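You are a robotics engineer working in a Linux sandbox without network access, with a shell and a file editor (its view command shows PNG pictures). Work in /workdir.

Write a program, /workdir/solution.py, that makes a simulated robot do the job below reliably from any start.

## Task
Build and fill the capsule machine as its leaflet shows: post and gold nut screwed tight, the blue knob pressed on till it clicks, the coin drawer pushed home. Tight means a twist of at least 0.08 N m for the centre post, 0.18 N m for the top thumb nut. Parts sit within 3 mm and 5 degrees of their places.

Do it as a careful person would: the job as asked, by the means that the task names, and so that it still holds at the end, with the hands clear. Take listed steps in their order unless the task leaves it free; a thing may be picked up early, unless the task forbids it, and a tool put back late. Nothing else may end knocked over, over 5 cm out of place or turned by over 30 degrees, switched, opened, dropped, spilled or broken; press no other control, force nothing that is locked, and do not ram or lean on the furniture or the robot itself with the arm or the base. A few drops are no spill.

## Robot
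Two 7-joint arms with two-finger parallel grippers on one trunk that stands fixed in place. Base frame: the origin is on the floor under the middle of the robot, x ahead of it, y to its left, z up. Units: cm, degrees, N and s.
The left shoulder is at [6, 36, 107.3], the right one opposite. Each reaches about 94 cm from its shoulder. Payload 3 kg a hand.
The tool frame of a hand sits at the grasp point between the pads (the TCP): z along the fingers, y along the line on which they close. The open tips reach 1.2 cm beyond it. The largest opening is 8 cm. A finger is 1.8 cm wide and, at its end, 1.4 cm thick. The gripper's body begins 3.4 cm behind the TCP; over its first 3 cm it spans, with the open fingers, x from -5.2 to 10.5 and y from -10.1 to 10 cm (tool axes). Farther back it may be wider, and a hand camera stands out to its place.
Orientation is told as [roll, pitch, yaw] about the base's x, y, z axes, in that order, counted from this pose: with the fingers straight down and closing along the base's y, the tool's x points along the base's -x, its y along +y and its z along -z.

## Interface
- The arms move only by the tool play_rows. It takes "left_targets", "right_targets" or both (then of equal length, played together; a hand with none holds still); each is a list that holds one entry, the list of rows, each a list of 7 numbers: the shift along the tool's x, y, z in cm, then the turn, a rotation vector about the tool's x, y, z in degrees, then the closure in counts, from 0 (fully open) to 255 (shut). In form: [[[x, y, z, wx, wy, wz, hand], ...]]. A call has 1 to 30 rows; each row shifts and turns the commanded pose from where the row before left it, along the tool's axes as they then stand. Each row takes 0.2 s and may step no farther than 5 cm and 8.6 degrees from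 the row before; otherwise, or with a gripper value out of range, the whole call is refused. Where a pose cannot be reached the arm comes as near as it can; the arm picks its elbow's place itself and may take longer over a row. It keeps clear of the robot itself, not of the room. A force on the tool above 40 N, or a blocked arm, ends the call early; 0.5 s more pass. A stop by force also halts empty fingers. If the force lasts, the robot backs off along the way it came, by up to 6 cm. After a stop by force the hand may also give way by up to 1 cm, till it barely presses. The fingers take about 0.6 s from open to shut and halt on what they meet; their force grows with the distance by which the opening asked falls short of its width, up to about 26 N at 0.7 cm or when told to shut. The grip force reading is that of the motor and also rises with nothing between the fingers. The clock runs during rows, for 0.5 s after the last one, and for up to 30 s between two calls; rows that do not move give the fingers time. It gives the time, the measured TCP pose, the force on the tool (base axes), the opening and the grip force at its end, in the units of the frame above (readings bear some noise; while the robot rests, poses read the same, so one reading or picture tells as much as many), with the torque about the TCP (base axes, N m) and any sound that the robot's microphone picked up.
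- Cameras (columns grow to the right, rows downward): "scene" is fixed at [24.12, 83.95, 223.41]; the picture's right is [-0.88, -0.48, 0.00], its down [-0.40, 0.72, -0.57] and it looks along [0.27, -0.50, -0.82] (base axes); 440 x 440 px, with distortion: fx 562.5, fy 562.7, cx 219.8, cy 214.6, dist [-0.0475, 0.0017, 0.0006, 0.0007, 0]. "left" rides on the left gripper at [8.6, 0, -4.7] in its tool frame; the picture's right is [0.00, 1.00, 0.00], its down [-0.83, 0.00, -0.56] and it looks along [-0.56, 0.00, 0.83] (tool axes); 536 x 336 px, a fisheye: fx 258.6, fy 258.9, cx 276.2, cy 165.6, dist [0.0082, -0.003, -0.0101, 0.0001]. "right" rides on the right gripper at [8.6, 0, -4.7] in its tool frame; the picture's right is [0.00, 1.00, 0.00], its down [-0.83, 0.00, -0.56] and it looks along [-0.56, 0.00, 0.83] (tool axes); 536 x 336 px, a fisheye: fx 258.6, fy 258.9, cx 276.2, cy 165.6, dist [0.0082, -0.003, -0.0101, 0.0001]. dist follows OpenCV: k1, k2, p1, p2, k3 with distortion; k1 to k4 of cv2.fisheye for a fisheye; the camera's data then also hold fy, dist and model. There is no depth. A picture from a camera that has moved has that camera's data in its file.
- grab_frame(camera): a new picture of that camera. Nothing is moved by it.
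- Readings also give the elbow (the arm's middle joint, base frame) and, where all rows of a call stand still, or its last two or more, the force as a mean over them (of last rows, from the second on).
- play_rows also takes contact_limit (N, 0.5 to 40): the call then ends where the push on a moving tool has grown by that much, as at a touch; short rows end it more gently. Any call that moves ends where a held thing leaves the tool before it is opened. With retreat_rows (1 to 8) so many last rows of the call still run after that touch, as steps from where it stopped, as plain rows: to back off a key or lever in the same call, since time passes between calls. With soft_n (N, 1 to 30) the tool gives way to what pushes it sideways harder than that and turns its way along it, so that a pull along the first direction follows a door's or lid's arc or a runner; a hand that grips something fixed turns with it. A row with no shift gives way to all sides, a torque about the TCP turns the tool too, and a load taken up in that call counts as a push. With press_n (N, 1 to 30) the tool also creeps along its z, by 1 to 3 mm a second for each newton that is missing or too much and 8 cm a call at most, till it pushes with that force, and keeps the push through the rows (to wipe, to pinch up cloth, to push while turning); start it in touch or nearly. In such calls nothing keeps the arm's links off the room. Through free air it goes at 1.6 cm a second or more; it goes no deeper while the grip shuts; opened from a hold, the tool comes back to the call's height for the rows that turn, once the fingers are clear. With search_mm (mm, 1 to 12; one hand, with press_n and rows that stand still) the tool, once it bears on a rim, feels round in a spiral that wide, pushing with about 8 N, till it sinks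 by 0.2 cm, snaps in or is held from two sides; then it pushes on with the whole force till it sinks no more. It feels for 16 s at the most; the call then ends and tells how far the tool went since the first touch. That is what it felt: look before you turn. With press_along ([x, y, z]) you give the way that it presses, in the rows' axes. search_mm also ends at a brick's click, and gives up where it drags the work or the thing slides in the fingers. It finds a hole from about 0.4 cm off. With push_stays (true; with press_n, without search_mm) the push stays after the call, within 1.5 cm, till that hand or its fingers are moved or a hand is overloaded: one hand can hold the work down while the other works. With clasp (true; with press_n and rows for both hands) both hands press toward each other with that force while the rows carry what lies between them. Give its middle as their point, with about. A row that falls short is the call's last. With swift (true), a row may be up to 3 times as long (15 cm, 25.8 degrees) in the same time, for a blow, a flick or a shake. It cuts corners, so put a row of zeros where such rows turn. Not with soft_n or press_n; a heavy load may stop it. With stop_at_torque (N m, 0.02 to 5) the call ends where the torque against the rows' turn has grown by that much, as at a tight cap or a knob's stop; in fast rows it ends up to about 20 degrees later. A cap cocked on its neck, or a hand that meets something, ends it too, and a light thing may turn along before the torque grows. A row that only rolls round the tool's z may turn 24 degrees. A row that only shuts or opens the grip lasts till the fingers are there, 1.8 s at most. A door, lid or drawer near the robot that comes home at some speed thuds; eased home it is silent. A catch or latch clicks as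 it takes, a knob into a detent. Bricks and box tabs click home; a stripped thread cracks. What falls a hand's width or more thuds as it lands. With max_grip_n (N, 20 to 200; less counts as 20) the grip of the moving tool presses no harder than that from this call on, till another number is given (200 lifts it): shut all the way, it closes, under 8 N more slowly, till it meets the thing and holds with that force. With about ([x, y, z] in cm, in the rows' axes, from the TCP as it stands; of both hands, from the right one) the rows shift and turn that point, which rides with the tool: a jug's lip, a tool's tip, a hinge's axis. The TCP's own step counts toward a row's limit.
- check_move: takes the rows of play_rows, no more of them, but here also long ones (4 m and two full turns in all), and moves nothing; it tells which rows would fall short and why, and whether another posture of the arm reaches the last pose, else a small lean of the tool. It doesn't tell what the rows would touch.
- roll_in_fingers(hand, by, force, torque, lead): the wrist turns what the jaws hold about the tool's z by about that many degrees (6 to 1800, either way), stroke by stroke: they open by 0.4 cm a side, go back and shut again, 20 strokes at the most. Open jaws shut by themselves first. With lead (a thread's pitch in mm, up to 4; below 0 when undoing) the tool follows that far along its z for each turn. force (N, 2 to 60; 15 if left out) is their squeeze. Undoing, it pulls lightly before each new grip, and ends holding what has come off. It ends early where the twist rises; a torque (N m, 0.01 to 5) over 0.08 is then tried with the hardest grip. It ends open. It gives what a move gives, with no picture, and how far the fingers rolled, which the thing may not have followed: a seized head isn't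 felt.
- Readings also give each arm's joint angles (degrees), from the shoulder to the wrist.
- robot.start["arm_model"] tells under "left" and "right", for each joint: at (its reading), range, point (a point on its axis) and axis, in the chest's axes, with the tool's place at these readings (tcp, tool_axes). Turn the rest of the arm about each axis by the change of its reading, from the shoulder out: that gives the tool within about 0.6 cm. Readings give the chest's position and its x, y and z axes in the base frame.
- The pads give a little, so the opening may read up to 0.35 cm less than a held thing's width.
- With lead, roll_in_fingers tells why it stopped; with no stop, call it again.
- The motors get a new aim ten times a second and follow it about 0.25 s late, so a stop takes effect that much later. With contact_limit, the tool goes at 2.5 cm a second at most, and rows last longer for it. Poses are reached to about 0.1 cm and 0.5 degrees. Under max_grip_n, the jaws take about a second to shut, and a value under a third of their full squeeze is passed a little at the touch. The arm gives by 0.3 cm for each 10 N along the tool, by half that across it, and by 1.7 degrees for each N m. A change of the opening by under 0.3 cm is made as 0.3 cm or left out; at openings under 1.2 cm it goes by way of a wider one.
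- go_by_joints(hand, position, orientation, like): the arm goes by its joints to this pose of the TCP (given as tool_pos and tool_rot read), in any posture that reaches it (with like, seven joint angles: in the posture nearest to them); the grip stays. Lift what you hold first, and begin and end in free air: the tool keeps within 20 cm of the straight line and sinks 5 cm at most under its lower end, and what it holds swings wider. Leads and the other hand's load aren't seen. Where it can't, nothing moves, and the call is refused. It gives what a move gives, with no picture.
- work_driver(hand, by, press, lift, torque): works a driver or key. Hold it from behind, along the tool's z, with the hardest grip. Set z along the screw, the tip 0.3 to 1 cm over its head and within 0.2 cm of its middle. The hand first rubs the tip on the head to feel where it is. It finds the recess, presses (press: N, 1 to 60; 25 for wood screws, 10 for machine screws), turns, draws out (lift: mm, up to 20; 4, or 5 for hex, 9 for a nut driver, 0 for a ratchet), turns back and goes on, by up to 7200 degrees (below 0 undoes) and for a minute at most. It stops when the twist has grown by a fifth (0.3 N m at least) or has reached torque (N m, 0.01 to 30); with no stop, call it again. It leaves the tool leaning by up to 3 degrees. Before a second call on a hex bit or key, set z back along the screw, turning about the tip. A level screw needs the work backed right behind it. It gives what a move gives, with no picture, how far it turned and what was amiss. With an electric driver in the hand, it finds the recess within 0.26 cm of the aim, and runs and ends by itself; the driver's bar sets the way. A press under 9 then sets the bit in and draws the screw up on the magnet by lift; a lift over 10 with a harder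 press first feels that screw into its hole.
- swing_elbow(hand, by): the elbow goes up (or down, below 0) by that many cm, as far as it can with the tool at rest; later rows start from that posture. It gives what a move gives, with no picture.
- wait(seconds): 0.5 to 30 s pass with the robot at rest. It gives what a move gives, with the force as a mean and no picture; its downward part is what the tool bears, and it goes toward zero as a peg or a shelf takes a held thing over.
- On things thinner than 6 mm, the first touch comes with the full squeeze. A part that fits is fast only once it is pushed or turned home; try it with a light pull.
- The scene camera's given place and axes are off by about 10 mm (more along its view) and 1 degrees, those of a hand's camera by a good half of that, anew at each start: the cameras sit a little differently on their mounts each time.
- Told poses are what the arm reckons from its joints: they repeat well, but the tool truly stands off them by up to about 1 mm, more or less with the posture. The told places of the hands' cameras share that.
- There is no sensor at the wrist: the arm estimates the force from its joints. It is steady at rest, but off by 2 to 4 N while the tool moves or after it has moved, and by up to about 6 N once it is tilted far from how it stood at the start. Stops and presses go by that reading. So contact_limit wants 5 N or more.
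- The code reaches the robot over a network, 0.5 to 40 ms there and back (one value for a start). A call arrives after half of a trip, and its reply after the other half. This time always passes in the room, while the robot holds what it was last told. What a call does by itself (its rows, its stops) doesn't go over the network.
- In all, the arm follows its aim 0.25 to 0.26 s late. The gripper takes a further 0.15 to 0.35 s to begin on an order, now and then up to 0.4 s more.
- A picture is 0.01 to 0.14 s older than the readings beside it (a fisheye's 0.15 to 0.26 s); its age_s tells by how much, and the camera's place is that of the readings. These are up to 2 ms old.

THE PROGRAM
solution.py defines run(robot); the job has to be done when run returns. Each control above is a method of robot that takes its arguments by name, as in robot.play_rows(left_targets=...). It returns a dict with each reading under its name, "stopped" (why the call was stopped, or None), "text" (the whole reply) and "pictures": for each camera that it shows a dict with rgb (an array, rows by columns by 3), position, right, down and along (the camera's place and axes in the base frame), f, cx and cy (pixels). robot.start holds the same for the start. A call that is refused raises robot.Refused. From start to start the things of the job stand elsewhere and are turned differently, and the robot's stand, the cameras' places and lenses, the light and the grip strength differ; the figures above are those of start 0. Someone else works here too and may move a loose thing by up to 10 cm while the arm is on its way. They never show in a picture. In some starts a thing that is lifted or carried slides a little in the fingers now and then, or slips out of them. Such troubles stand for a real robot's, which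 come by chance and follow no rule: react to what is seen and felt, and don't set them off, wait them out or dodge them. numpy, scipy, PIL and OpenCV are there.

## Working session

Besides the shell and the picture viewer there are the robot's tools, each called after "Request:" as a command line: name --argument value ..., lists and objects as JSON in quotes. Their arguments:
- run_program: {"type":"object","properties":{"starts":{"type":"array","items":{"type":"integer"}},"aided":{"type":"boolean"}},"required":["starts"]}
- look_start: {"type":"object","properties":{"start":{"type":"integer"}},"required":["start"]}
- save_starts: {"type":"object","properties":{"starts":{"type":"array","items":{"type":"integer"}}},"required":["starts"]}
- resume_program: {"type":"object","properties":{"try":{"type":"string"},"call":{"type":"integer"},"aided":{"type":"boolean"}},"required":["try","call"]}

Start 0 reads:
t: 0.0
left_tool_pos: [51.88, 25.77, 106.69]
left_tool_rot: [0.0, 0.0, 0.0]
left_ft_force: [0.0, 0.0, 0.0]
left_moment: [0.0, 0.0, 0.0]
left_width: 8.0
left_grip_force: 0.1
left_joint angles: [6.5, -13.0, 5.8, 133.7, 1.5, 59.3, 11.4]
left_elbow: [6.79, 35.1, 139.91]
right_tool_pos: [58.64, -27.13, 105.19]
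right_tool_rot: [0.0, 0.0, 0.0]
right_ft_force: [0.0, 0.0, 0.0]
right_moment: [0.0, 0.0, 0.0]
right_width: 8.0
right_grip_force: 0.0
right_joint angles: [5.1, -1.2, 4.5, 122.9, 0.1, 58.3, 9.5]
right_elbow: [13.49, -34.7, 139.09]
chest position: [0.02, 0.01, 107.3]
chest axes: [[1.0, 0.0, 0.0], [0.0, 1.0, 0.0], [0.0, 0.0, 1.0]]
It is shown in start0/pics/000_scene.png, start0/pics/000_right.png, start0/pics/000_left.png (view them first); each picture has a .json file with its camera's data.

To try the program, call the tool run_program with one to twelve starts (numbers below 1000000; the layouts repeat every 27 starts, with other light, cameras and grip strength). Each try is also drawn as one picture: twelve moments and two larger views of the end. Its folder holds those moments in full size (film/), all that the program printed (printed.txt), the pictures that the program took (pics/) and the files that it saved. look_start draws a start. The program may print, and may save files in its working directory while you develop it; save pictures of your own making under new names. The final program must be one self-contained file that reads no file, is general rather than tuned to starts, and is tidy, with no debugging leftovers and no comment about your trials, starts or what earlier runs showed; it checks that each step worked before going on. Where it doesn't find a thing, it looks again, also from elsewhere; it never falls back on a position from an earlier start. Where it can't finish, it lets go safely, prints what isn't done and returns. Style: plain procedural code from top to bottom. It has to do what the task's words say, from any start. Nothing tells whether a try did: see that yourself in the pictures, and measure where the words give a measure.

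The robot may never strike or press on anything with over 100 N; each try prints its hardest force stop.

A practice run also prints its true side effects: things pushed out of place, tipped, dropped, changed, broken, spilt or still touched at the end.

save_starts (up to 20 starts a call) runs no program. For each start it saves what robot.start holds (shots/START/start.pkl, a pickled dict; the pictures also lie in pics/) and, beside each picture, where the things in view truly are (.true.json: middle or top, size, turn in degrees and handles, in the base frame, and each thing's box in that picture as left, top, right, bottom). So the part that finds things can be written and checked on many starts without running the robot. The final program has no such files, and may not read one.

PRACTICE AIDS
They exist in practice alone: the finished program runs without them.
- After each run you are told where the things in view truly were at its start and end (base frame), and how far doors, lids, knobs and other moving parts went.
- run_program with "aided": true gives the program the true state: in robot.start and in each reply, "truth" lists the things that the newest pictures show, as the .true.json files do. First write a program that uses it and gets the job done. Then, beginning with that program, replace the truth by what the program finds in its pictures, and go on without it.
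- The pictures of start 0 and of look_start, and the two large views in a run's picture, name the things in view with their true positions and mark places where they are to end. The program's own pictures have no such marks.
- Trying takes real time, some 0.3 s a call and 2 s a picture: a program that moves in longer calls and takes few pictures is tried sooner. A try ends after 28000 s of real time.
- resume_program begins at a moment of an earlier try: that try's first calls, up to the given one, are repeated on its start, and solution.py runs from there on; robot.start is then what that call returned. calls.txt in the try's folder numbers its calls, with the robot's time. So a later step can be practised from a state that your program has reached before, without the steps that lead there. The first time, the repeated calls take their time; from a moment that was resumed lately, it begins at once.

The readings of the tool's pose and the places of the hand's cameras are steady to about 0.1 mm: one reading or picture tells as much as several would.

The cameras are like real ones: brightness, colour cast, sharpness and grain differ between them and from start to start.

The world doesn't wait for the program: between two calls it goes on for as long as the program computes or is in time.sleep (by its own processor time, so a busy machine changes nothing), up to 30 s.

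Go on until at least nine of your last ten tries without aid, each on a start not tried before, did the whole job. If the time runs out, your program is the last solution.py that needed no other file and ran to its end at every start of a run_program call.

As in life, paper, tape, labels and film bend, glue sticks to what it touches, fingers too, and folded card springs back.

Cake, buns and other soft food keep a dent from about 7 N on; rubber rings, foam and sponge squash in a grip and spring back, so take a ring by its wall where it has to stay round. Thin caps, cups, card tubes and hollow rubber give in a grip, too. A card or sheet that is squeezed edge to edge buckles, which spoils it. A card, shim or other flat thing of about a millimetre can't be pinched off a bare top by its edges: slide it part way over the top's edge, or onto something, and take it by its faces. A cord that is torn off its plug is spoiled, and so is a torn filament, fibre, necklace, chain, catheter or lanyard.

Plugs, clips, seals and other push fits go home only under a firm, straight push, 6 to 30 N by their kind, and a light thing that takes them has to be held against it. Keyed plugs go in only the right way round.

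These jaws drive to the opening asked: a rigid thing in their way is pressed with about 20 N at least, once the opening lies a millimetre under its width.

```bash
cd /workdir; ls -laR . | head -50; cat start0/pics/*.json; nproc; free -g; python3 -V
```

```text
.:
total 16
drwxr-xr-x  4 agent agent 4096 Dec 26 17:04 .
drwxr-xr-x 22 root  root  4096 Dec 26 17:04 ..
drwxr-xr-x  2 agent agent 4096 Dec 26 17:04 pics
drwxr-xr-x  3 agent agent 4096 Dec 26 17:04 start0

./pics:
total 8
drwxr-xr-x 2 agent agent 4096 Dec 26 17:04 .
drwxr-xr-x 4 agent agent 4096 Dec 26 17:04 ..

./start0:
total 12
drwxr-xr-x 3 agent agent 4096 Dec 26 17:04 .
drwxr-xr-x 4 agent agent 4096 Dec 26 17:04 ..
drwxr-xr-x 2 agent agent 4096 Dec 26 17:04 pics

./start0/pics:
total 860
drwxr-xr-x 2 agent agent   4096 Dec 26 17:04 .
drwxr-xr-x 3 agent agent   4096 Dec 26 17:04 ..
-rw-r--r-- 1 agent agent    268 Jan  1  1970 000_left.json
-rw-r--r-- 1 agent agent 236177 Jan  1  1970 000_left.png
-rw-r--r-- 1 agent agent    269 Jan  1  1970 000_right.json
-rw-r--r-- 1 agent agent 282074 Jan  1  1970 000_right.png
-rw-r--r-- 1 agent agent    273 Jan  1  1970 000_scene.json
-rw-r--r-- 1 agent agent 339071 Jan  1  1970 000_scene.png
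{"position": [43.35, 25.65, 111.4], "right": [-0.0001, 1.0, 0.0015], "down": [0.8266, -0.0007, 0.5628], "along": [0.5628, 0.0013, -0.8266], "f": 258.6, "cx": 276.2, "cy": 165.6, "fy": 258.9, "dist": [0.0082, -0.003, -0.0101, 0.0001], "model": "fisheye", "age_s": 0.22}{"position": [50.02, -27.14, 109.95], "right": [0.0001, 1.0, 0.0012], "down": [0.8262, -0.0007, 0.5633], "along": [0.5633, 0.001, -0.8262], "f": 258.6, "cx": 276.2, "cy": 165.6, "fy": 258.9, "dist": [0.0082, -0.003, -0.0101, 0.0001], "model": "fisheye", "age_s": 0.243}{"position": [24.12, 83.95, 223.41], "right": [-0.8764, -0.4817, 0.0], "down": [-0.3962, 0.7208, -0.5688], "along": [0.274, -0.4985, -0.8225], "f": 562.5, "cx": 219.8, "cy": 214.6, "fy": 562.7, "dist": [-0.0475, 0.0017, 0.0006, 0.0007, 0], "model": "radial", "age_s": 0.09}2
               total        used        free      shared  buff/cache   available
Mem:               3           0           3           0           0           3
Swap:              0           0           0
Python 3.13.15
```

View /workdir/start0/pics/000_scene.png

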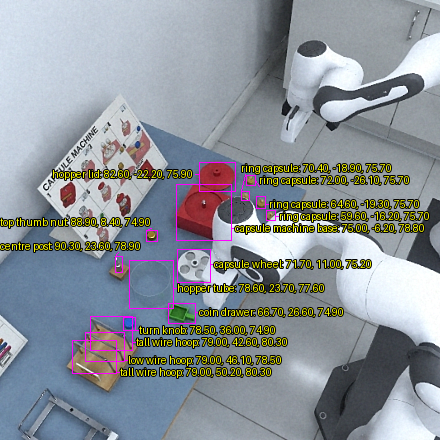

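View /workdir/start0/pics/000_right.png

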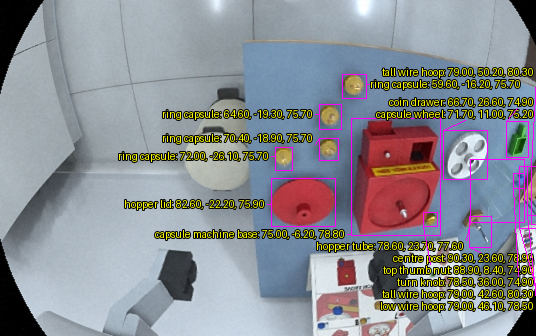

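View /workdir/start0/pics/000_left.png

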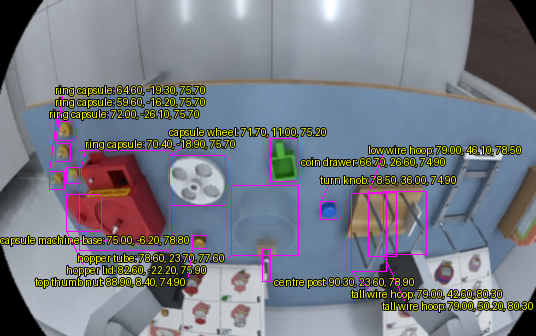

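Request:
save_starts --starts '[0,1,2,3,4,5,6,7,8,9,10,11,12,13]'

```text
shots/0: start.pkl, pics/000_scene.true.json, pics/000_right.true.json, pics/000_left.true.json
shots/1: start.pkl, pics/000_scene.true.json, pics/000_right.true.json, pics/000_left.true.json
shots/2: start.pkl, pics/000_scene.true.json, pics/000_right.true.json, pics/000_left.true.json
shots/3: start.pkl, pics/000_scene.true.json, pics/000_right.true.json, pics/000_left.true.json
shots/4: start.pkl, pics/000_scene.true.json, pics/000_right.true.json, pics/000_left.true.json
shots/5: start.pkl, pics/000_scene.true.json, pics/000_right.true.json, pics/000_left.true.json
shots/6: start.pkl, pics/000_scene.true.json, pics/000_right.true.json, pics/000_left.true.json
shots/7: start.pkl, pics/000_scene.true.json, pics/000_right.true.json, pics/000_left.true.json
shots/8: start.pkl, pics/000_scene.true.json, pics/000_right.true.json, pics/000_left.true.json
shots/9: start.pkl, pics/000_scene.true.json, pics/000_right.true.json, pics/000_left.true.json
shots/10: start.pkl, pics/000_scene.true.json, pics/000_right.true.json, pics/000_left.true.json
shots/11: start.pkl, pics/000_scene.true.json, pics/000_right.true.json, pics/000_left.true.json
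shots/12: start.pkl, pics/000_scene.true.json, pics/000_right.true.json, pics/000_left.true.json
shots/13: start.pkl, pics/000_scene.true.json, pics/000_right.true.json, pics/000_left.true.json
```

```bash
cd /workdir; ls -R shots/0; cat shots/0/pics/*true.json; python3 -c "
import pickle
d=pickle.load(open('shots/0/start.pkl','rb'))
for k,v in d.items():
    if k!='pictures': print(k,v)
"; pip list 2>/dev/null
```

```text
shots/0:
pics
start.pkl

shots/0/pics:
000_left.json
000_left.png
000_left.true.json
000_right.json
000_right.png
000_right.true.json
000_scene.json
000_scene.png
000_scene.true.json
{"time_s": 0.0, "things": [{"name": "capsule machine base", "centre": [75.0, -6.2, 78.8], "size": [13.4, 19.7, 9.6], "yaw": -84.0, "tilt": 0, "foot_top_z": [74.0, 83.5], "box": [79, 150, 169, 250]}, {"name": "capsule wheel", "centre": [71.7, 11.0, 75.2], "size": [10.6, 10.6, 2.5], "yaw": -80.0, "tilt": 0, "foot_top_z": [74.0, 76.5], "box": [169, 155, 225, 205]}, {"name": "ring capsule", "centre": [70.4, -18.9, 75.7], "size": [2.8, 2.8, 3.5], "yaw": 118.0, "tilt": 0, "foot_top_z": [74.0, 77.5], "box": [66, 167, 81, 183]}, {"name": "ring capsule", "centre": [72.0, -26.1, 75.7], "size": [2.8, 2.8, 3.5], "yaw": -157.0, "tilt": 0, "foot_top_z": [74.0, 77.5], "box": [49, 171, 64, 189]}, {"name": "ring capsule", "centre": [59.6, -16.2, 75.7], "size": [2.8, 2.8, 3.5], "yaw": 82.0, "tilt": 0, "foot_top_z": [74.0, 77.5], "box": [55, 121, 73, 140]}, {"name": "ring capsule", "centre": [64.6, -19.3, 75.7], "size": [2.8, 2.8, 3.5], "yaw": 154.0, "tilt": 0, "foot_top_z": [74.0, 77.5], "box": [55, 143, 70, 161]}, {"name": "hopper tube", "centre": [78.6, 23.7, 77.6], "size": [11.6, 11.6, 7.2], "yaw": -91.0, "tilt": 0, "foot_top_z": [74.0, 81.2], "box": [231, 185, 298, 255]}, {"name": "hopper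 lid", "centre": [82.6, -22.2, 75.9], "size": [12.0, 12.0, 3.9], "yaw": -96.0, "tilt": 0, "foot_top_z": [74.0, 77.9], "box": [66, 194, 101, 231]}, {"name": "coin drawer", "centre": [66.7, 26.6, 74.9], "size": [4.1, 7.4, 1.9], "yaw": -80.0, "tilt": 0, "foot_top_z": [74.0, 75.9], "box": [270, 138, 297, 181]}, {"name": "centre post", "centre": [90.3, 23.6, 78.9], "size": [1.6, 1.6, 8.9], "yaw": -92.0, "tilt": 0, "foot_top_z": [74.5, 83.4], "box": [262, 249, 270, 281]}, {"name": "top thumb nut", "centre": [88.9, 8.4, 74.9], "size": [3.0, 3.0, 1.8], "yaw": -67.0, "tilt": 0, "foot_top_z": [74.0, 75.8], "box": [192, 235, 207, 248]}, {"name": "turn knob", "centre": [78.5, 36.0, 74.9], "size": [3.2, 3.2, 1.8], "yaw": -74.0, "tilt": 0, "foot_top_z": [74.0, 75.8], "box": [320, 201, 337, 219]}, {"name": "tall wire hoop", "centre": [79.0, 42.6, 80.3], "size": [11.6, 0.6, 11.5], "yaw": 0.0, "tilt": 3, "foot_top_z": [74.5, 86.0], "box": [351, 193, 386, 271]}, {"name": "low wire hoop", "centre": [79.0, 46.1, 78.5], "size": [11.6, 0.6, 8.1], "yaw": 0.0, "tilt": 0, "foot_top_z": [74.5, 82.6], "box": [368, 192, 396, 256]}, {"name": "tall wire hoop", "centre": [79.0, 50.2, 80.3], "size": [11.6, 0.6, 11.5], "yaw": 0.0, "tilt": 3, "foot_top_z": [74.5, 86.0], "box": [383, 191, 426, 254]}]}{"time_s": 0.0, "things": [{"name": "capsule machine base", "centre": [75.0, -6.2, 78.8], "size": [13.4, 19.7, 9.6], "yaw": -84.0, "tilt": 0, "foot_top_z": [74.0, 83.5], "box": [351, 118, 440, 235]}, {"name": "capsule wheel", "centre": [71.7, 11.0, 75.2], "size": [10.6, 10.6, 2.5], "yaw": -80.0, "tilt": 0, "foot_top_z": [74.0, 76.5], "box": [443, 130, 487, 179]}, {"name": "ring capsule", "centre": [70.4, -18.9, 75.7], "size": [2.8, 2.8, 3.5], "yaw": 118.0, "tilt": 0, "foot_top_z": [74.0, 77.5], "box": [319, 138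, 338, 160]}, {"name": "ring capsule", "centre": [72.0, -26.1, 75.7], "size": [2.8, 2.8, 3.5], "yaw": -157.0, "tilt": 0, "foot_top_z": [74.0, 77.5], "box": [275, 147, 292, 170]}, {"name": "ring capsule", "centre": [59.6, -16.2, 75.7], "size": [2.8, 2.8, 3.5], "yaw": 82.0, "tilt": 0, "foot_top_z": [74.0, 77.5], "box": [342, 74, 366, 98]}, {"name": "ring capsule", "centre": [64.6, -19.3, 75.7], "size": [2.8, 2.8, 3.5], "yaw": 154.0, "tilt": 0, "foot_top_z": [74.0, 77.5], "box": [319, 104, 341, 129]}, {"name": "hopper tube", "centre": [78.6, 23.7, 77.6], "size": [11.6, 11.6, 7.2], "yaw": -91.0, "tilt": 0, "foot_top_z": [74.0, 81.2], "box": [470, 159, 524, 222]}, {"name": "hopper lid", "centre": [82.6, -22.2, 75.9], "size": [12.0, 12.0, 3.9], "yaw": -96.0, "tilt": 0, "foot_top_z": [74.0, 77.9], "box": [271, 178, 335, 226]}, {"name": "coin drawer", "centre": [66.7, 26.6, 74.9], "size": [4.1, 7.4, 1.9], "yaw": -80.0, "tilt": 0, "foot_top_z": [74.0, 75.9], "box": [506, 121, 528, 157]}, {"name": "centre post", "centre": [90.3, 23.6, 78.9], "size": [1.6, 1.6, 8.9], "yaw": -92.0, "tilt": 0, "foot_top_z": [74.5, 83.4], "box": [469, 216, 491, 247]}, {"name": "top thumb nut", "centre": [88.9, 8.4, 74.9], "size": [3.0, 3.0, 1.8], "yaw": -67.0, "tilt": 0, "foot_top_z": [74.0, 75.8], "box": [423, 212, 437, 226]}, {"name": "turn knob", "centre": [78.5, 36.0, 74.9], "size": [3.2, 3.2, 1.8], "yaw": -74.0, "tilt": 0, "foot_top_z": [74.0, 75.8], "box": [513, 173, 524, 188]}, {"name": "tall wire hoop", "centre": [79.0, 42.6, 80.3], "size": [11.6, 0.6, 11.5], "yaw": 0.0, "tilt": 3, "foot_top_z": [74.5, 86.0], "box": [519, 166, 560, 228]}, {"name": "low wire hoop", "centre": [79.0, 46.1, 78.5], "size": [11.6, 0.6, 8.1], "yaw": 0.0, "tilt": 0, "foot_top_z": [74.5, 82.6], "box": [527, 166, 557, 215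]}, {"name": "tall wire hoop", "centre": [79.0, 50.2, 80.3], "size": [11.6, 0.6, 11.5], "yaw": 0.0, "tilt": 3, "foot_top_z": [74.5, 86.0], "box": [531, 166, 565, 224]}]}{"time_s": 0.0, "things": [{"name": "capsule machine base", "centre": [75.0, -6.2, 78.8], "size": [13.4, 19.7, 9.6], "yaw": -84.0, "tilt": 0, "foot_top_z": [74.0, 83.5], "box": [176, 184, 231, 240]}, {"name": "capsule wheel", "centre": [71.7, 11.0, 75.2], "size": [10.6, 10.6, 2.5], "yaw": -80.0, "tilt": 0, "foot_top_z": [74.0, 76.5], "box": [177, 249, 210, 282]}, {"name": "ring capsule", "centre": [70.4, -18.9, 75.7], "size": [2.8, 2.8, 3.5], "yaw": 118.0, "tilt": 0, "foot_top_z": [74.0, 77.5], "box": [241, 191, 249, 200]}, {"name": "ring capsule", "centre": [72.0, -26.1, 75.7], "size": [2.8, 2.8, 3.5], "yaw": -157.0, "tilt": 0, "foot_top_z": [74.0, 77.5], "box": [246, 175, 255, 185]}, {"name": "ring capsule", "centre": [59.6, -16.2, 75.7], "size": [2.8, 2.8, 3.5], "yaw": 82.0, "tilt": 0, "foot_top_z": [74.0, 77.5], "box": [266, 210, 275, 220]}, {"name": "ring capsule", "centre": [64.6, -19.3, 75.7], "size": [2.8, 2.8, 3.5], "yaw": 154.0, "tilt": 0, "foot_top_z": [74.0, 77.5], "box": [256, 196, 265, 208]}, {"name": "hopper tube", "centre": [78.6, 23.7, 77.6], "size": [11.6, 11.6, 7.2], "yaw": -91.0, "tilt": 0, "foot_top_z": [74.0, 81.2], "box": [129, 260, 173, 308]}, {"name": "hopper lid", "centre": [82.6, -22.2, 75.9], "size": [12.0, 12.0, 3.9], "yaw": -96.0, "tilt": 0, "foot_top_z": [74.0, 77.9], "box": [199, 162, 235, 191]}, {"name": "coin drawer", "centre": [66.7, 26.6, 74.9], "size": [4.1, 7.4, 1.9], "yaw": -80.0, "tilt": 0, "foot_top_z": [74.0, 75.9], "box": [168, 303, 195, 323]}, {"name": "centre post", "centre": [90.3, 23.6, 78.9], "size": [1.6, 1.6, 8.9], "yaw": -92.0, "tilt": 0, "foot_top_z": [74.5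, 83.4], "box": [115, 256, 122, 272]}, {"name": "top thumb nut", "centre": [88.9, 8.4, 74.9], "size": [3.0, 3.0, 1.8], "yaw": -67.0, "tilt": 0, "foot_top_z": [74.0, 75.8], "box": [146, 230, 157, 241]}, {"name": "turn knob", "centre": [78.5, 36.0, 74.9], "size": [3.2, 3.2, 1.8], "yaw": -74.0, "tilt": 0, "foot_top_z": [74.0, 75.8], "box": [123, 317, 135, 330]}, {"name": "tall wire hoop", "centre": [79.0, 42.6, 80.3], "size": [11.6, 0.6, 11.5], "yaw": 0.0, "tilt": 3, "foot_top_z": [74.5, 86.0], "box": [90, 316, 132, 350]}, {"name": "low wire hoop", "centre": [79.0, 46.1, 78.5], "size": [11.6, 0.6, 8.1], "yaw": 0.0, "tilt": 0, "foot_top_z": [74.5, 82.6], "box": [85, 332, 124, 361]}, {"name": "tall wire hoop", "centre": [79.0, 50.2, 80.3], "size": [11.6, 0.6, 11.5], "yaw": 0.0, "tilt": 3, "foot_top_z": [74.5, 86.0], "box": [72, 340, 116, 373]}]}stopped None
text t: 0.0
left_tool_pos: [51.88, 25.77, 106.69]
left_tool_rot: [0.0, 0.0, 0.0]
left_ft_force: [0.0, 0.0, 0.0]
left_moment: [0.0, 0.0, 0.0]
left_width: 8.0
left_grip_force: 0.1
left_joint angles: [6.5, -13.0, 5.8, 133.7, 1.5, 59.3, 11.4]
left_elbow: [6.79, 35.1, 139.91]
right_tool_pos: [58.64, -27.13, 105.19]
right_tool_rot: [0.0, 0.0, 0.0]
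right_ft_force: [0.0, 0.0, 0.0]
right_moment: [0.0, 0.0, 0.0]
right_width: 8.0
right_grip_force: 0.0
right_joint angles: [5.1, -1.2, 4.5, 122.9, 0.1, 58.3, 9.5]
right_elbow: [13.49, -34.7, 139.09]
chest position: [0.02, 0.01, 107.3]
chest axes: [[1.0, 0.0, 0.0], [0.0, 1.0, 0.0], [0.0, 0.0, 1.0]]
t 0.0
left_tool_pos [51.88, 25.77, 106.69]
left_tool_rot [0.0, 0.0, 0.0]
left_ft_force [0.0, 0.0, 0.0]
left_moment [0.0, 0.0, 0.0]
left_width 8.0
left_grip_force 0.1
left_joint angles [6.5, -13.0, 5.8, 133.7, 1.5, 59.3, 11.4]
left_elbow [6.79, 35.1, 139.91]
right_tool_pos [58.64, -27.13, 105.19]
right_tool_rot [0.0, 0.0, 0.0]
right_ft_force [0.0, 0.0, 0.0]
right_moment [0.0, 0.0, 0.0]
right_width 8.0
right_grip_force 0.0
right_joint angles [5.1, -1.2, 4.5, 122.9, 0.1, 58.3, 9.5]
right_elbow [13.49, -34.7, 139.09]
chest position [0.02, 0.01, 107.3]
chest axes [[1.0, 0.0, 0.0], [0.0, 1.0, 0.0], [0.0, 0.0, 1.0]]
arm_model {'left': {'at': [6.46, -12.97, 5.83, 133.67, 1.5, 59.28, 11.38], 'range': [[-164.0, 164.0], [-99.0, 99.0], [-164.0, 164.0], [6.0, 174.0], [-164.0, 164.0], [-33.0, 179.0], [-209.0, 119.0]], 'point': [[6.0, 36.0, 0.0], [6.0, 36.0, 0.0], [-1.05, 36.8, 30.79], [6.8, 35.07, 32.64], [43.25, 27.51, 20.09], [43.25, 27.51, 20.09], [51.87, 25.78, 9.39]], 'axis': [[0.0, 0.0, -1.0], [0.1126, 0.9936, 0.0], [0.223, -0.0253, -0.9745], [0.2104, 0.9774, 0.0228], [-0.8425, 0.1694, 0.5113], [0.1973, 0.9803, 0.0003], [0.0004, -0.0004, 1.0]], 'slides': [False, False, False, False, False, False, False], 'tcp': [51.87, 25.78, -0.61], 'tool_axes': [[-1.0, 0.0, 0.0004], [0.0, 1.0, 0.0004], [-0.0004, 0.0004, -1.0]]}, 'right': {'at': [5.07, -1.21, 4.47, 122.93, 0.1, 58.25, 9.51], 'range': [[-164.0, 164.0], [-99.0, 99.0], [-164.0, 164.0], [6.0, 174.0], [-164.0, 164.0], [-33.0, 179.0], [-209.0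, 119.0]], 'point': [[6.0, -36.0, 0.0], [6.0, -36.0, 0.0], [5.34, -36.06, 31.59], [13.47, -34.69, 31.77], [49.96, -28.58, 18.59], [49.96, -28.58, 18.59], [58.65, -27.13, 7.89]], 'axis': [[0.0, 0.0, 1.0], [-0.0884, 0.9961, 0.0], [-0.021, -0.0019, 0.9998], [-0.1657, 0.9862, -0.0016], [0.839, 0.1401, -0.5258], [-0.1649, 0.9863, -0.0002], [0.0004, -0.0002, -1.0]], 'slides': [False, False, False, False, False, False, False], 'tcp': [58.65, -27.13, -2.11], 'tool_axes': [[-1.0, 0.0003, -0.0004], [0.0003, 1.0, -0.0002], [0.0004, -0.0002, -1.0]]}}
```

```bash
cd /workdir; python3 -c "
import cv2,numpy as np, json
ims=[cv2.imread(f'shots/{i}/pics/000_scene.png') for i in range(12)]
cv2.imwrite('pics/m.png',np.vstack([np.hstack(ims[i*4:i*4+4]) for i in range(3)]))
for i in range(14):
    print('start',i)
    seen={}
    for c in ['scene','left','right']:
        for t in json.load(open(f'shots/{i}/pics/000_{c}.true.json'))['things']:
            seen[(t['name'],tuple(t['centre']))]=t
    for k,t in sorted(seen.items()): print('  ',t['name'],t['centre'],t['size'],t['yaw'],t['tilt'], t.get('handles',''))
" | head -150; python3 -c "import cv2,scipy,numpy,PIL;print(cv2.__version__,scipy.__version__,numpy.__version__)"; which gcc g++; python3 -c "import matplotlib"
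```

```text
start 0
   capsule machine base [75.0, -6.2, 78.8] [13.4, 19.7, 9.6] -84.0 0 
   capsule wheel [71.7, 11.0, 75.2] [10.6, 10.6, 2.5] -80.0 0 
   centre post [90.3, 23.6, 78.9] [1.6, 1.6, 8.9] -92.0 0 
   coin drawer [66.7, 26.6, 74.9] [4.1, 7.4, 1.9] -80.0 0 
   hopper lid [82.6, -22.2, 75.9] [12.0, 12.0, 3.9] -96.0 0 
   hopper tube [78.6, 23.7, 77.6] [11.6, 11.6, 7.2] -91.0 0 
   low wire hoop [79.0, 46.1, 78.5] [11.6, 0.6, 8.1] 0.0 0 
   ring capsule [59.6, -16.2, 75.7] [2.8, 2.8, 3.5] 82.0 0 
   ring capsule [64.6, -19.3, 75.7] [2.8, 2.8, 3.5] 154.0 0 
   ring capsule [70.4, -18.9, 75.7] [2.8, 2.8, 3.5] 118.0 0 
   ring capsule [72.0, -26.1, 75.7] [2.8, 2.8, 3.5] -157.0 0 
   tall wire hoop [79.0, 42.6, 80.3] [11.6, 0.6, 11.5] 0.0 3 
   tall wire hoop [79.0, 50.2, 80.3] [11.6, 0.6, 11.5] 0.0 3 
   top thumb nut [88.9, 8.4, 74.9] [3.0, 3.0, 1.8] -67.0 0 
   turn knob [78.5, 36.0, 74.9] [3.2, 3.2, 1.8] -74.0 0 
start 1
   capsule machine base [76.9, -5.3, 78.8] [13.4, 19.7, 9.6] -93.0 0 
   capsule wheel [66.3, 12.9, 75.2] [10.6, 10.6, 2.5] -83.0 0 
   centre post [77.5, 34.2, 78.9] [1.6, 1.6, 8.9] -123.0 0 
   coin drawer [67.1, 27.3, 74.9] [4.1, 7.4, 1.9] -86.0 0 
   hopper lid [83.3, -22.1, 75.9] [12.0, 12.0, 3.9] -103.0 0 
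   hopper tube [83.7, 20.9, 77.6] [11.6, 11.6, 7.2] -66.0 0 
   low wire hoop [79.0, 46.1, 78.5] [11.6, 0.6, 8.1] 0.0 0 
   post holder [77.5, 34.2, 75.0] [4.4, 4.4, 2.0] -123.0 0 
   ring capsule [59.2, -11.2, 75.7] [2.8, 2.8, 3.5] 80.0 0 
   ring capsule [63.0, -21.8, 75.7] [2.8, 2.8, 3.5] 152.0 0 
   ring capsule [72.7, -18.4, 75.7] [2.8, 2.8, 3.5] 158.0 0 
   ring capsule [72.9, -26.2, 75.7] [2.8, 2.8, 3.5] 95.0 0 
   tall wire hoop [79.0, 42.6, 80.3] [11.6, 0.6, 11.5] 0.0 3 
   top thumb nut [81.5, 9.0, 74.9] [3.0, 3.0, 1.8] -74.0 0 
   turn knob [60.9, 34.9, 74.9] [3.2, 3.2, 1.8] -81.0 0 
start 2
   capsule machine base [75.6, -5.3, 78.8] [13.4, 19.7, 9.6] -85.0 0 
   capsule wheel [69.8, 12.1, 75.2] [10.6, 10.6, 2.5] -72.0 0 
   centre post [77.0, 33.5, 78.9] [1.6, 1.6, 8.9] -61.0 0 
   coin drawer [69.3, 23.7, 74.9] [4.1, 7.4, 1.9] -86.0 0 
   hopper lid [81.7, -22.6, 75.9] [12.0, 12.0, 3.9] -97.0 0 
   hopper tube [82.7, 20.6, 77.6] [11.6, 11.6, 7.2] -90.0 0 
   low wire hoop [79.0, 46.1, 78.5] [11.6, 0.6, 8.1] 0.0 0 
   post holder [77.0, 33.5, 75.0] [4.4, 4.4, 2.0] -61.0 0 
   ring capsule [59.4, -18.9, 75.7] [2.8, 2.8, 3.5] 140.0 0 
   ring capsule [65.3, -27.0, 75.7] [2.8, 2.8, 3.5] -154.0 0 
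   ring capsule [68.2, -18.4, 75.7] [2.8, 2.8, 3.5] 124.0 0 
   ring capsule [71.9, -23.9, 75.7] [2.8, 2.8, 3.5] 176.0 0 
   tall wire hoop [79.0, 42.6, 80.3] [11.6, 0.6, 11.5] 0.0 3 
   tall wire hoop [79.0, 50.2, 80.3] [11.6, 0.6, 11.5] 0.0 3 
   top thumb nut [83.5, 8.7, 74.9] [3.0, 3.0, 1.8] -80.0 0 
   turn knob [58.5, 32.7, 74.9] [3.2, 3.2, 1.8] -103.0 0 
start 3
   capsule machine base [73.3, -5.1, 78.8] [13.4, 19.7, 9.6] -90.0 0 
   capsule wheel [69.3, 12.0, 75.2] [10.6, 10.6, 2.5] -86.0 0 
   centre post [88.9, 33.4, 78.9] [1.6, 1.6, 8.9] -68.0 0 
   coin drawer [69.3, 23.5, 74.9] [4.1, 7.4, 1.9] -107.0 0 
   hoop block [79.0, 48.0, 75.0] [14.0, 13.5, 2.0] -90.0 0 
   hopper lid [81.7, -22.3, 75.9] [12.0, 12.0, 3.9] -92.0 0 
   hopper tube [84.8, 20.6, 77.6] [11.6, 11.6, 7.2] -112.0 0 
   low wire hoop [79.0, 46.1, 78.5] [11.6, 0.6, 8.1] 0.0 0 
   ring capsule [58.6, -14.1, 75.7] [2.8, 2.8, 3.5] 141.0 0 
   ring capsule [64.0, -19.3, 75.7] [2.8, 2.8, 3.5] -178.0 0 
   ring capsule [69.4, -18.1, 75.7] [2.8, 2.8, 3.5] 102.0 0 
   ring capsule [70.3, -25.3, 75.7] [2.8, 2.8, 3.5] 171.0 0 
   tall wire hoop [79.0, 42.6, 80.3] [11.6, 0.6, 11.5] 0.0 3 
   tall wire hoop [79.0, 50.2, 80.3] [11.6, 0.6, 11.5] 0.0 3 
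   top thumb nut [89.5, 8.3, 74.9] [3.0, 3.0, 1.8] -117.0 0 
   turn knob [72.9, 32.7, 74.9] [3.2, 3.2, 1.8] -112.0 0 
start 4
   capsule machine base [75.3, -6.0, 78.8] [13.4, 19.7, 9.6] -94.0 0 
   capsule wheel [70.5, 9.7, 75.2] [10.6, 10.6, 2.5] -89.0 0 
   centre post [77.9, 33.3, 78.9] [1.6, 1.6, 8.9] -104.0 0 
   coin drawer [60.9, 25.5, 74.9] [4.1, 7.4, 1.9] -92.0 0 
   hopper lid [81.9, -22.4, 75.9] [12.0, 12.0, 3.9] -80.0 0 
   hopper tube [82.5, 20.1, 77.6] [11.6, 11.6, 7.2] -87.0 0 
   low wire hoop [79.0, 46.1, 78.5] [11.6, 0.6, 8.1] 0.0 0 
   post holder [77.9, 33.3, 75.0] [4.4, 4.4, 2.0] -104.0 0 
   ring capsule [57.8, -14.1, 75.7] [2.8, 2.8, 3.5] 175.0 0 
   ring capsule [64.4, -18.6, 75.7] [2.8, 2.8, 3.5] 118.0 0 
   ring capsule [70.4, -18.9, 75.7] [2.8, 2.8, 3.5] 90.0 0 
   ring capsule [71.4, -26.3, 75.7] [2.8, 2.8, 3.5] 164.0 0 
   tall wire hoop [79.0, 42.6, 80.3] [11.6, 0.6, 11.5] 0.0 3 
   tall wire hoop [79.0, 50.2, 80.3] [11.6, 0.6, 11.5] 0.0 3 
   top thumb nut [81.4, 5.9, 74.9] [3.0, 3.0, 1.8] -65.0 0 
   turn knob [72.5, 23.1, 74.9] [3.2, 3.2, 1.8] -60.0 0 
start 5
   capsule machine base [73.1, -6.1, 78.8] [13.4, 19.7, 9.6] -99.0 0 
   capsule wheel [66.0, 12.0, 75.2] [10.6, 10.6, 2.5] -88.0 0 
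   centre post [82.7, 34.3, 78.9] [1.6, 1.6, 8.9] -103.0 0 
   coin drawer [68.3, 26.8, 74.9] [4.1, 7.4, 1.9] -79.0 0 
   hopper lid [79.8, -24.4, 75.9] [12.0, 12.0, 3.9] -90.0 0 
   hopper tube [85.1, 21.1, 77.6] [11.6, 11.6, 7.2] -105.0 0 
   low wire hoop [79.0, 46.1, 78.5] [11.6, 0.6, 8.1] 0.0 0 
   post holder [82.7, 34.3, 75.0] [4.4, 4.4, 2.0] -103.0 0 
   ring capsule [58.9, -16.8, 75.7] [2.8, 2.8, 3.5] 108.0 0 
   ring capsule [60.6, -25.1, 75.7] [2.8, 2.8, 3.5] -168.0 0 
   ring capsule [68.1, -18.2, 75.7] [2.8, 2.8, 3.5] 117.0 0 
   ring capsule [68.3, -27.0, 75.7] [2.8, 2.8, 3.5] -174.0 0 
   tall wire hoop [79.0, 42.6, 80.3] [11.6, 0.6, 11.5] 0.0 3 
   tall wire hoop [79.0, 50.2, 80.3] [11.6, 0.6, 11.5] 0.0 3 
   top thumb nut [87.5, 9.6, 74.9] [3.0, 3.0, 1.8] -114.0 0 
   turn knob [60.2, 22.1, 74.9] [3.2, 3.2, 1.8] -81.0 0 
start 6
   capsule machine base [72.8, -6.4, 78.8] [13.4, 19.7, 9.6] -97.0 0 
   capsule wheel [68.0, 10.7, 75.2] [10.6, 10.6, 2.5] -71.0 0 
   centre post [79.2, 33.3, 78.9] [1.6, 1.6, 8.9] -91.0 0 
   coin drawer [60.3, 25.2, 74.9] [4.1, 7.4, 1.9] -95.0 0 
   hopper lid [80.9, -22.8, 75.9] [12.0, 12.0, 3.9] -81.0 0 
   hopper tube [78.8, 23.0, 77.6] [11.6, 11.6, 7.2] -89.0 0 
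   low wire hoop [79.0, 46.1, 78.5] [11.6, 0.6, 8.1] 0.0 0 
   post holder [79.2, 33.3, 75.0] [4.4, 4.4, 2.0] -91.0 0 
   ring capsule [58.3, -23.6, 75.7] [2.8, 2.8, 3.5] 144.0 0 
   ring capsule [62.8, -17.9, 75.7] [2.8, 2.8, 3.5] 99.0 0 
   ring capsule [70.0, -27.1, 75.7] [2.8, 2.8, 3.5] 165.0 0 
   ring capsule [70.1, -19.0, 75.7] [2.8, 2.8, 3.5] 117.0 0 
   tall wire hoop [79.0, 42.6, 80.3] [11.6, 0.6, 11.5] 0.0 3 
   tall wire hoop [79.0, 50.2, 80.3] [11.6, 0.6, 11.5] 0.0 3 
   top thumb nut [84.8, 8.5, 74.9] [3.0, 3.0, 1.8] -82.0 0 
   turn knob [63.0, 33.8, 74.9] [3.2, 3.2, 1.8] -109.0 0 
start 7
   capsule machine base [73.5, -6.2, 78.8] [13.4, 19.7, 9.6] -87.0 0 
   capsule wheel [66.2, 12.0, 75.2] [10.6, 10.6, 2.5] -52.0 0 
   centre post [90.2, 29.7, 78.9] [1.6, 1.6, 8.9] -75.0 0 
   coin drawer [66.5, 25.2, 74.9] [4.1, 7.4, 1.9] -113.0 0 
   hoop block [79.0, 48.0, 75.0] [14.0, 13.5, 2.0] -90.0 0 
   hopper lid [80.0, -23.6, 75.9] [12.0, 12.0, 3.9] -84.0 0 
   hopper tube [80.0, 22.5, 77.6] [11.6, 11.6, 7.2] -90.0 0 
   low wire hoop [79.0, 46.1, 78.5] [11.6, 0.6, 8.1] 0.0 0 
   ring capsule [59.4, -7.2, 75.7] [2.8, 2.8, 3.5] 99.0 0 
   ring capsule [59.6, -27.5, 75.7] [2.8, 2.8, 3.5] 175.0 0 
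   ring capsule [69.2, -16.9, 75.7] [2.8, 2.8, 3.5] 122.0 0 
   ring capsule [70.0, -26.7, 75.7] [2.8, 2.8, 3.5] 160.0 0 
   tall wire hoop [79.0, 42.6, 80.3] [11.6, 0.6, 11.5] 0.0 3 
   tall wire hoop [79.0, 50.2, 80.3] [11.6, 0.6, 11.5] 0.0 3 
   top thumb nut [84.5, 6.5, 74.9] [3.0, 3.0, 1.8] -88.0 0 
   turn knob [69.7, 37.4, 74.9] [3.2, 3.2, 1.8] -111.0 0 
start 8
   capsule machine base [74.4, -5.6, 78.8] [13.4, 19.7, 9.6] -82.0 0 
   capsule wheel [66.7, 12.2, 75.2] [10.6, 10.6, 2.5] -79.0 0 
   centre post [81.5, 34.2, 78.9] [1.6, 1.6, 8.9] -109.0 0 
   coin drawer [69.6, 26.8, 74.9] [4.1, 7.4, 1.9] -90.0 0 
   hopper lid [84.5, -23.1, 75.9] [12.0, 12.0, 3.9] -93.0 0 
   hopper tube [83.1, 19.3, 77.6] [11.6, 11.6, 7.2] -88.0 0 
   ring capsule [58.8, -15.4, 75.7] [2.8, 2.8, 3.5] -161.0 0 
   ring capsule [59.2, -10.3, 75.7] [2.8, 2.8, 3.5] 88.0 0 
   ring capsule [68.3, -20.9, 75.7] [2.8, 2.8, 3.5] 95.0 0 
   ring capsule [73.5, -19.2, 75.7] [2.8, 2.8, 3.5] 155.0 0 
   tall wire hoop [79.0, 42.6, 80.3] [11.6, 0.6, 11.5] 0.0 3 
   top thumb nut [84.0, 6.0, 74.9] [3.0, 3.0, 1.8] -69.0 0 
   turn knob [69.3, 35.4, 74.9] [3.2, 3.2, 1.8] -79.0 0 
start 9
   capsule machine base [72.2, -4.7, 78.8] [13.4, 19.7, 9.6] -92.0 0 
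4.12.0 1.16.1 2.3.5which: no gcc in (/usr/local/sbin:/usr/local/bin:/usr/sbin:/usr/bin:/sbin:/bin)
which: no g++ in (/usr/local/sbin:/usr/local/bin:/usr/sbin:/usr/bin:/sbin:/bin)
Traceback (most recent call last):
  File "<string>", line 1, in <module>
    import matplotlib
ModuleNotFoundError: No module named 'matplotlib'
```

View /workdir/pics/m.png

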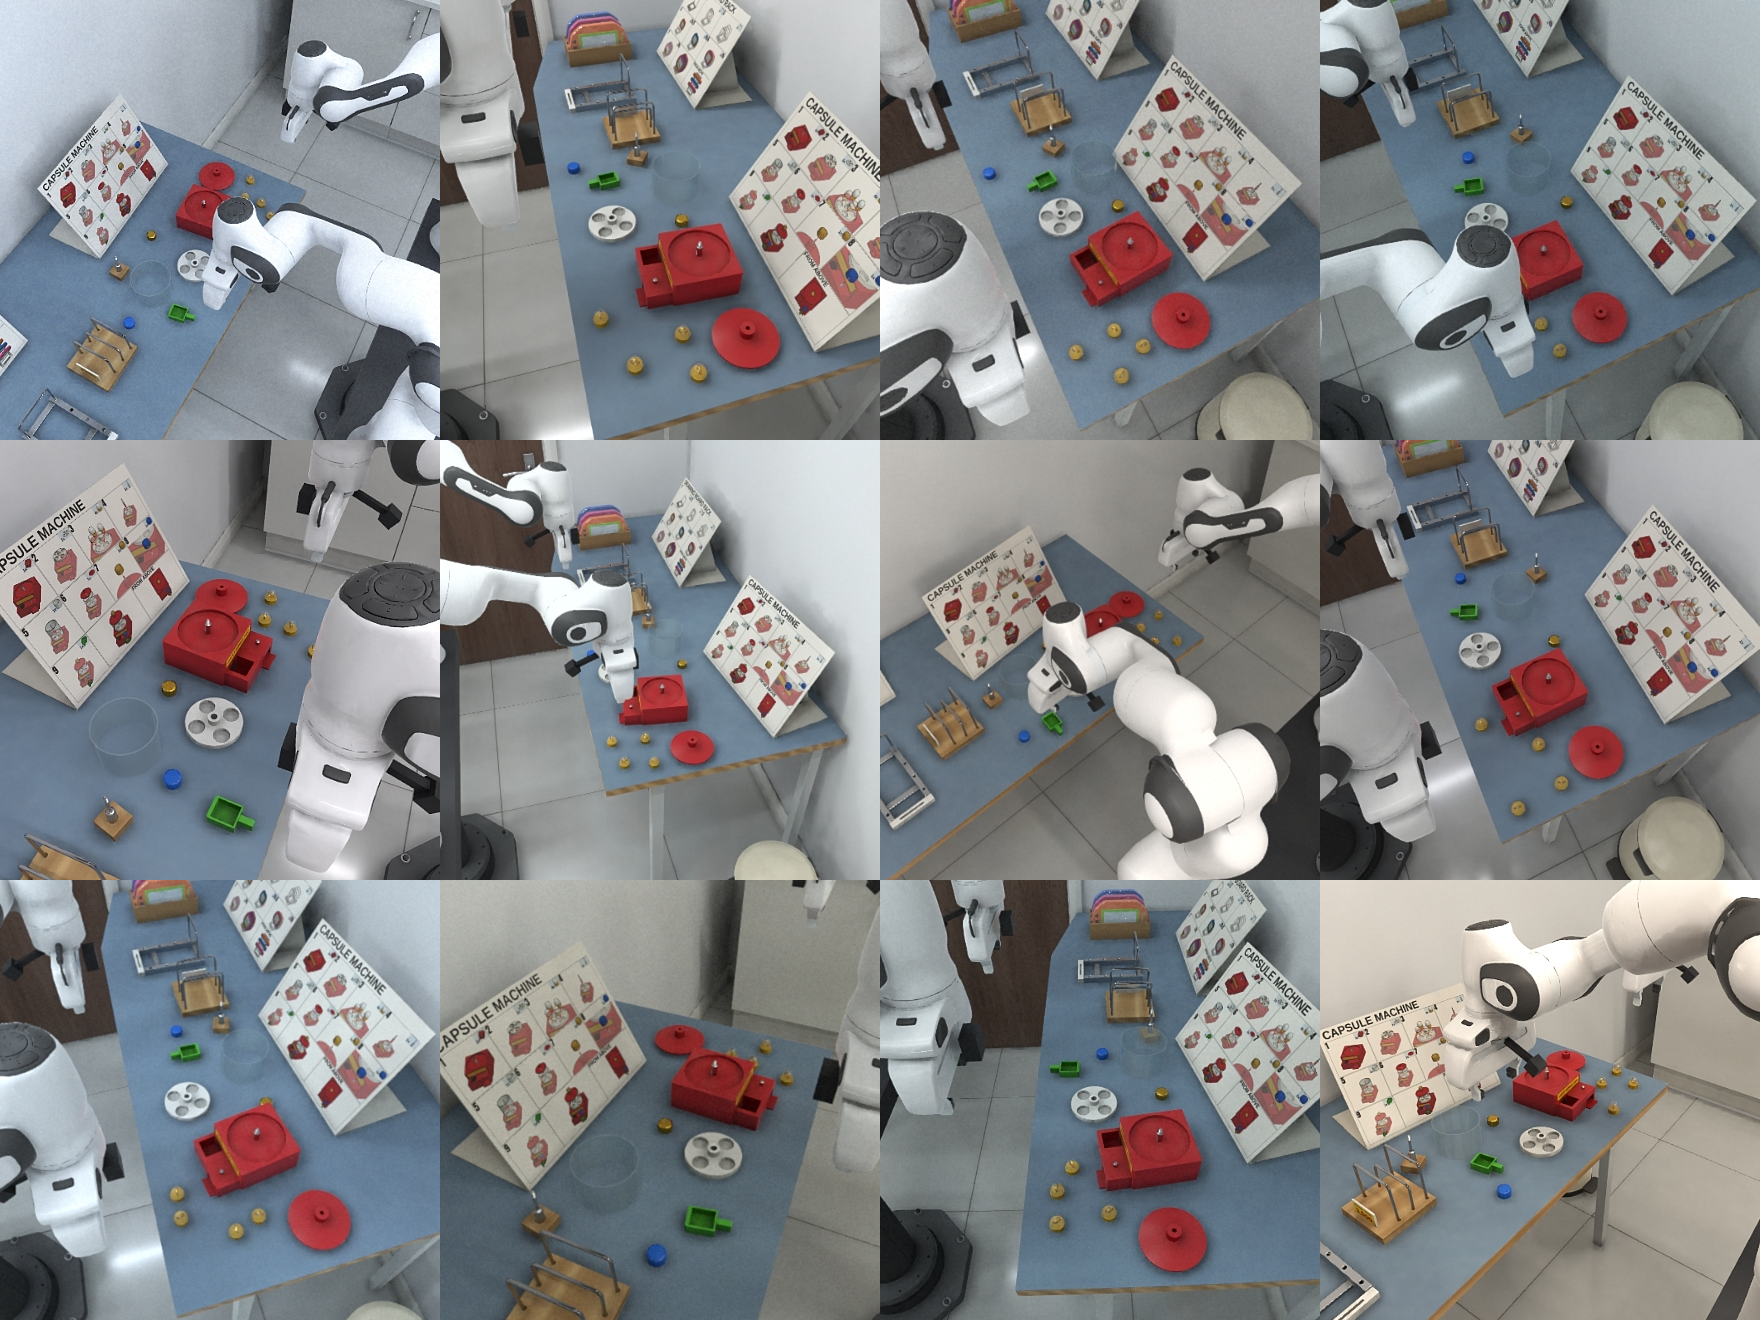

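```bash
cd /workdir; mkdir -p dev; cat > dev/base.py <<'EOF'
import numpy as np, cv2, pickle
from scipy.spatial.transform import Rotation as Rot
DOWN = np.diag([-1.0, 1.0, -1.0])
S = {}
def rot(roll=0, pitch=0, yaw=0):
    return Rot.from_euler('xyz', [roll, pitch, yaw], degrees=True).as_matrix() @ DOWN
def note(r):
    S['r'] = r
    return r
def pose(h):
    r = S['r']
    return np.array(r[h + '_tool_pos'], float), rot(*r[h + '_tool_rot'])
def rows_to(p0, R0, p1, R1, grip, step=4.5, turn=8.0):
    rv = Rot.from_matrix(R0.T @ R1).as_rotvec(degrees=True)
    n = max(1, int(np.ceil(max(np.linalg.norm(p1 - p0) / step, np.linalg.norm(rv) / turn))))
    out = []
    R = R0
    for i in range(n):
        out.append([*(R.T @ (p1 - p0) / n), *(rv / n), grip])
        R = R @ Rot.from_rotvec(rv / n, degrees=True).as_matrix()
    return [[float(v) for v in r] for r in out]
G = {'left': 0, 'right': 0}
def play(h, rows, **kw):
    for i in range(0, len(rows), 30):
        r = note(S['robot'].play_rows(**{h + '_targets': [rows[i:i + 30]]}, **kw))
        if r['stopped']:
            break
    return r
def move(h, p, R=None, step=4.5, **kw):
    p0, R0 = pose(h)
    return play(h, rows_to(p0, R0, np.array(p, float), R0 if R is None else R, G[h], step), **kw)
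def snap(h, name):
    r = S['robot'].grab_frame(camera=h)
    pic = r['pictures'][h]
    pickle.dump((pic, {k: v for k, v in S['r'].items() if k not in('pictures',)}, r.get('truth')), open(name + '.pkl', 'wb'))
    cv2.imwrite(name + '.png', pic['rgb'][..., ::-1])
    return pic
CAM = np.array([8.6, 0, -4.7]); AL = np.array([-0.563, 0, 0.8264])
def look_pose(target, dist, R):
    return np.array(target, float) - R @ (CAM + AL * dist)
EOF
cat > dev/e1.py <<'EOF'
def run(robot):
    S['robot'] = robot; note(robot.start)
    print(robot.start.get('truth'))
    r = move('left', [60, 20, 110], rot(0, -15, 0)); print(r['text']); print(r.keys()); print({k:(v.keys()) for k,v in r['pictures'].items()})
    snap('left', 'a0')
    r = move('left', [75, 12, 105], rot(0, -25, 0)); print(r['text'])
    snap('left', 'a1')
    r = robot.grab_frame(camera='scene'); print(r.keys(), r['text'])
EOF
cat dev/base.py dev/e1.py > solution.py
```

```text
(no output)
```

Request:
run_program --starts '[0]' --aided true

```text
start 0: the program ran to its end; ended at 3 s after 5 calls; force stops 0; side effects: none; picture: runs/002_start0/film.png
truly, at the start (base frame, cm): capsule machine base middle [75.0, -6.2, 78.8], turned -84.0 degrees; capsule wheel middle [71.7, 11.0, 75.2], turned -80.0 degrees; ring capsule middle [70.4, -18.9, 75.7], turned 118.0 degrees; ring capsule middle [72.0, -26.1, 75.7], turned -157.0 degrees; ring capsule middle [59.6, -16.2, 75.7], turned 82.0 degrees; ring capsule middle [64.6, -19.3, 75.7], turned 154.0 degrees; hopper tube middle [78.6, 23.7, 77.6], turned -91.0 degrees; hopper lid middle [82.6, -22.2, 75.9], turned -96.0 degrees; coin drawer middle [66.7, 26.6, 74.9], turned -80.0 degrees; centre post middle [90.3, 23.6, 78.9], turned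 -92.0 degrees; top thumb nut middle [88.9, 8.4, 74.9], turned -67.0 degrees; turn knob middle [78.5, 36.0, 74.9], turned -74.0 degrees; tall wire hoop middle [79.0, 42.6, 80.3], turned 0.0 degrees; low wire hoop middle [79.0, 46.1, 78.5], turned 0.0 degrees; tall wire hoop middle [79.0, 50.2, 80.3], turned 0.0 degrees
truly, at the end (base frame, cm): capsule machine base middle [75.0, -6.2, 78.8], turned -84.0 degrees; capsule wheel middle [71.7, 11.0, 75.2], turned -80.0 degrees; ring capsule middle [70.4, -18.9, 75.7], turned 118.0 degrees; ring capsule middle [72.0, -26.1, 75.7], turned -157.0 degrees; ring capsule middle [59.6, -16.2, 75.7], turned 82.0 degrees; ring capsule middle [64.6, -19.3, 75.7], turned 154.0 degrees; hopper tube middle [78.6, 23.7, 77.6], turned -91.0 degrees; hopper lid middle [82.6, -22.2, 75.9], turned -96.0 degrees; coin drawer middle [66.7, 26.6, 74.9], turned -80.0 degrees; centre post middle [90.3, 23.6, 78.9], turned -92.0 degrees; top thumb nut middle [88.9, 8.4, 74.9], turned -67.0 degrees; turn knob middle [78.5, 36.0, 74.9], turned -74.0 degrees; post holder middle [90.3, 23.6, 75.0], turned -92.0 degrees; tall wire hoop middle [79.0, 42.6, 80.3], turned 0.0 degrees; capsule machine leaflet middle [108.6, 2.2, 87.3], turned -88.0 degrees; low wire hoop middle [79.0, 46.1, 78.5], turned 0.0 degrees
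, 'foot_top_z': [74.0, 75.8]}, {'name': 'turn knob', 'centre': [78.5, 36.0, 74.9], 'size': [3.2, 3.2, 1.8], 'yaw': -74.0, 'tilt': 0, 'foot_top_z': [74.0, 75.8]}, {'name': 'tall wire hoop', 'centre': [79.0, 42.6, 80.3], 'size': [11.6, 0.6, 11.5], 'yaw': 0.0, 'tilt': 3, 'foot_top_z': [74.5, 86.0]}, {'name': 'low wire hoop', 'centre': [79.0, 46.1, 78.5], 'size': [11.6, 0.6, 8.1], 'yaw': 0.0, 'tilt': 0, 'foot_top_z': [74.5, 82.6]}, {'name': 'tall wire hoop', 'centre': [79.0, 50.2, 80.3], 'size': [11.6, 0.6, 11.5], 'yaw': 0.0, 'tilt': 3, 'foot_top_z': [74.5, 86.0]}]
t: 1.9
left_tool_pos: [59.93, 20.1, 109.98]
left_tool_rot: [-0.1, -15.0, 0.2]
left_ft_force: [-0.3, 0.1, 0.3]
left_moment: [-0.02, -0.17, 0.07]
left_width: 8.0
left_grip_force: 0.1
left_joint angles: [7.4, -5.8, 9.8, 125.2, -4.7, 46.2, 20.3]
left_elbow: [10.7, 34.01, 139.62]
right_tool_pos: [58.64, -27.13, 105.2]
right_tool_rot: [0.0, 0.0, 0.0]
right_ft_force: [1.0, -1.0, 0.3]
right_moment: [0.04, 0.13, -0.01]
right_width: 8.0
right_grip_force: 0.1
right_joint angles: [5.1, -1.2, 4.5, 122.9, 0.1, 58.3, 9.5]
right_elbow: [13.49, -34.7, 139.09]
left joints allow a turn about the tool's z of: [230.0, -100.0]
chest position: [0.02, 0.01, 107.3]
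chest axes: [[1.0, 0.0, 0.0], [0.0, 1.0, 0.0], [0.0, 0.0, 1.0]]
dict_keys(['stopped', 'text', 't', 'left_tool_pos', 'left_tool_rot', 'left_ft_force', 'left_moment', 'left_width', 'left_grip_force', 'left_joint angles', 'left_elbow', 'right_tool_pos', 'right_tool_rot', 'right_ft_force', 'right_moment', 'right_width', 'right_grip_force', 'right_joint angles', 'right_elbow', "left joints allow a turn about the tool's z of", 'chest position', 'chest axes', 'truth', 'pictures'])
{}
t: 3.3
left_tool_pos: [75.01, 11.9, 104.94]
left_tool_rot: [0.2, -25.0, -0.1]
left_ft_force: [-0.5, 0.3, 2.0]
left_moment: [0.09, -0.06, 0.14]
left_width: 8.0
left_grip_force: 0.1
left_joint angles: [12.2, 22.8, 9.0, 98.4, -20.0, 36.9, 33.5]
left_elbow: [24.98, 30.51, 133.31]
right_tool_pos: [58.68, -27.2, 105.17]
right_tool_rot: [0.0, 0.0, -0.1]
right_ft_force: [2.3, 1.9, -2.4]
right_moment: [-0.33, 0.22, 0.04]
right_width: 8.0
right_grip_force: 0.0
right_joint angles: [5.1, -1.2, 4.4, 122.9, 0.1, 58.2, 9.5]
right_elbow: [13.49, -34.7, 139.09]
left joints allow a turn about the tool's z of: [260.0, -90.0]
chest position: [0.05, 0.0, 107.3]
chest axes: [[1.0, -0.0001, -0.0002], [0.0001, 1.0, 0.0001], [0.0002, -0.0001, 1.0]]
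dict_keys(['stopped', 'text', 'taken', 'truth', 'pictures']) taken
```

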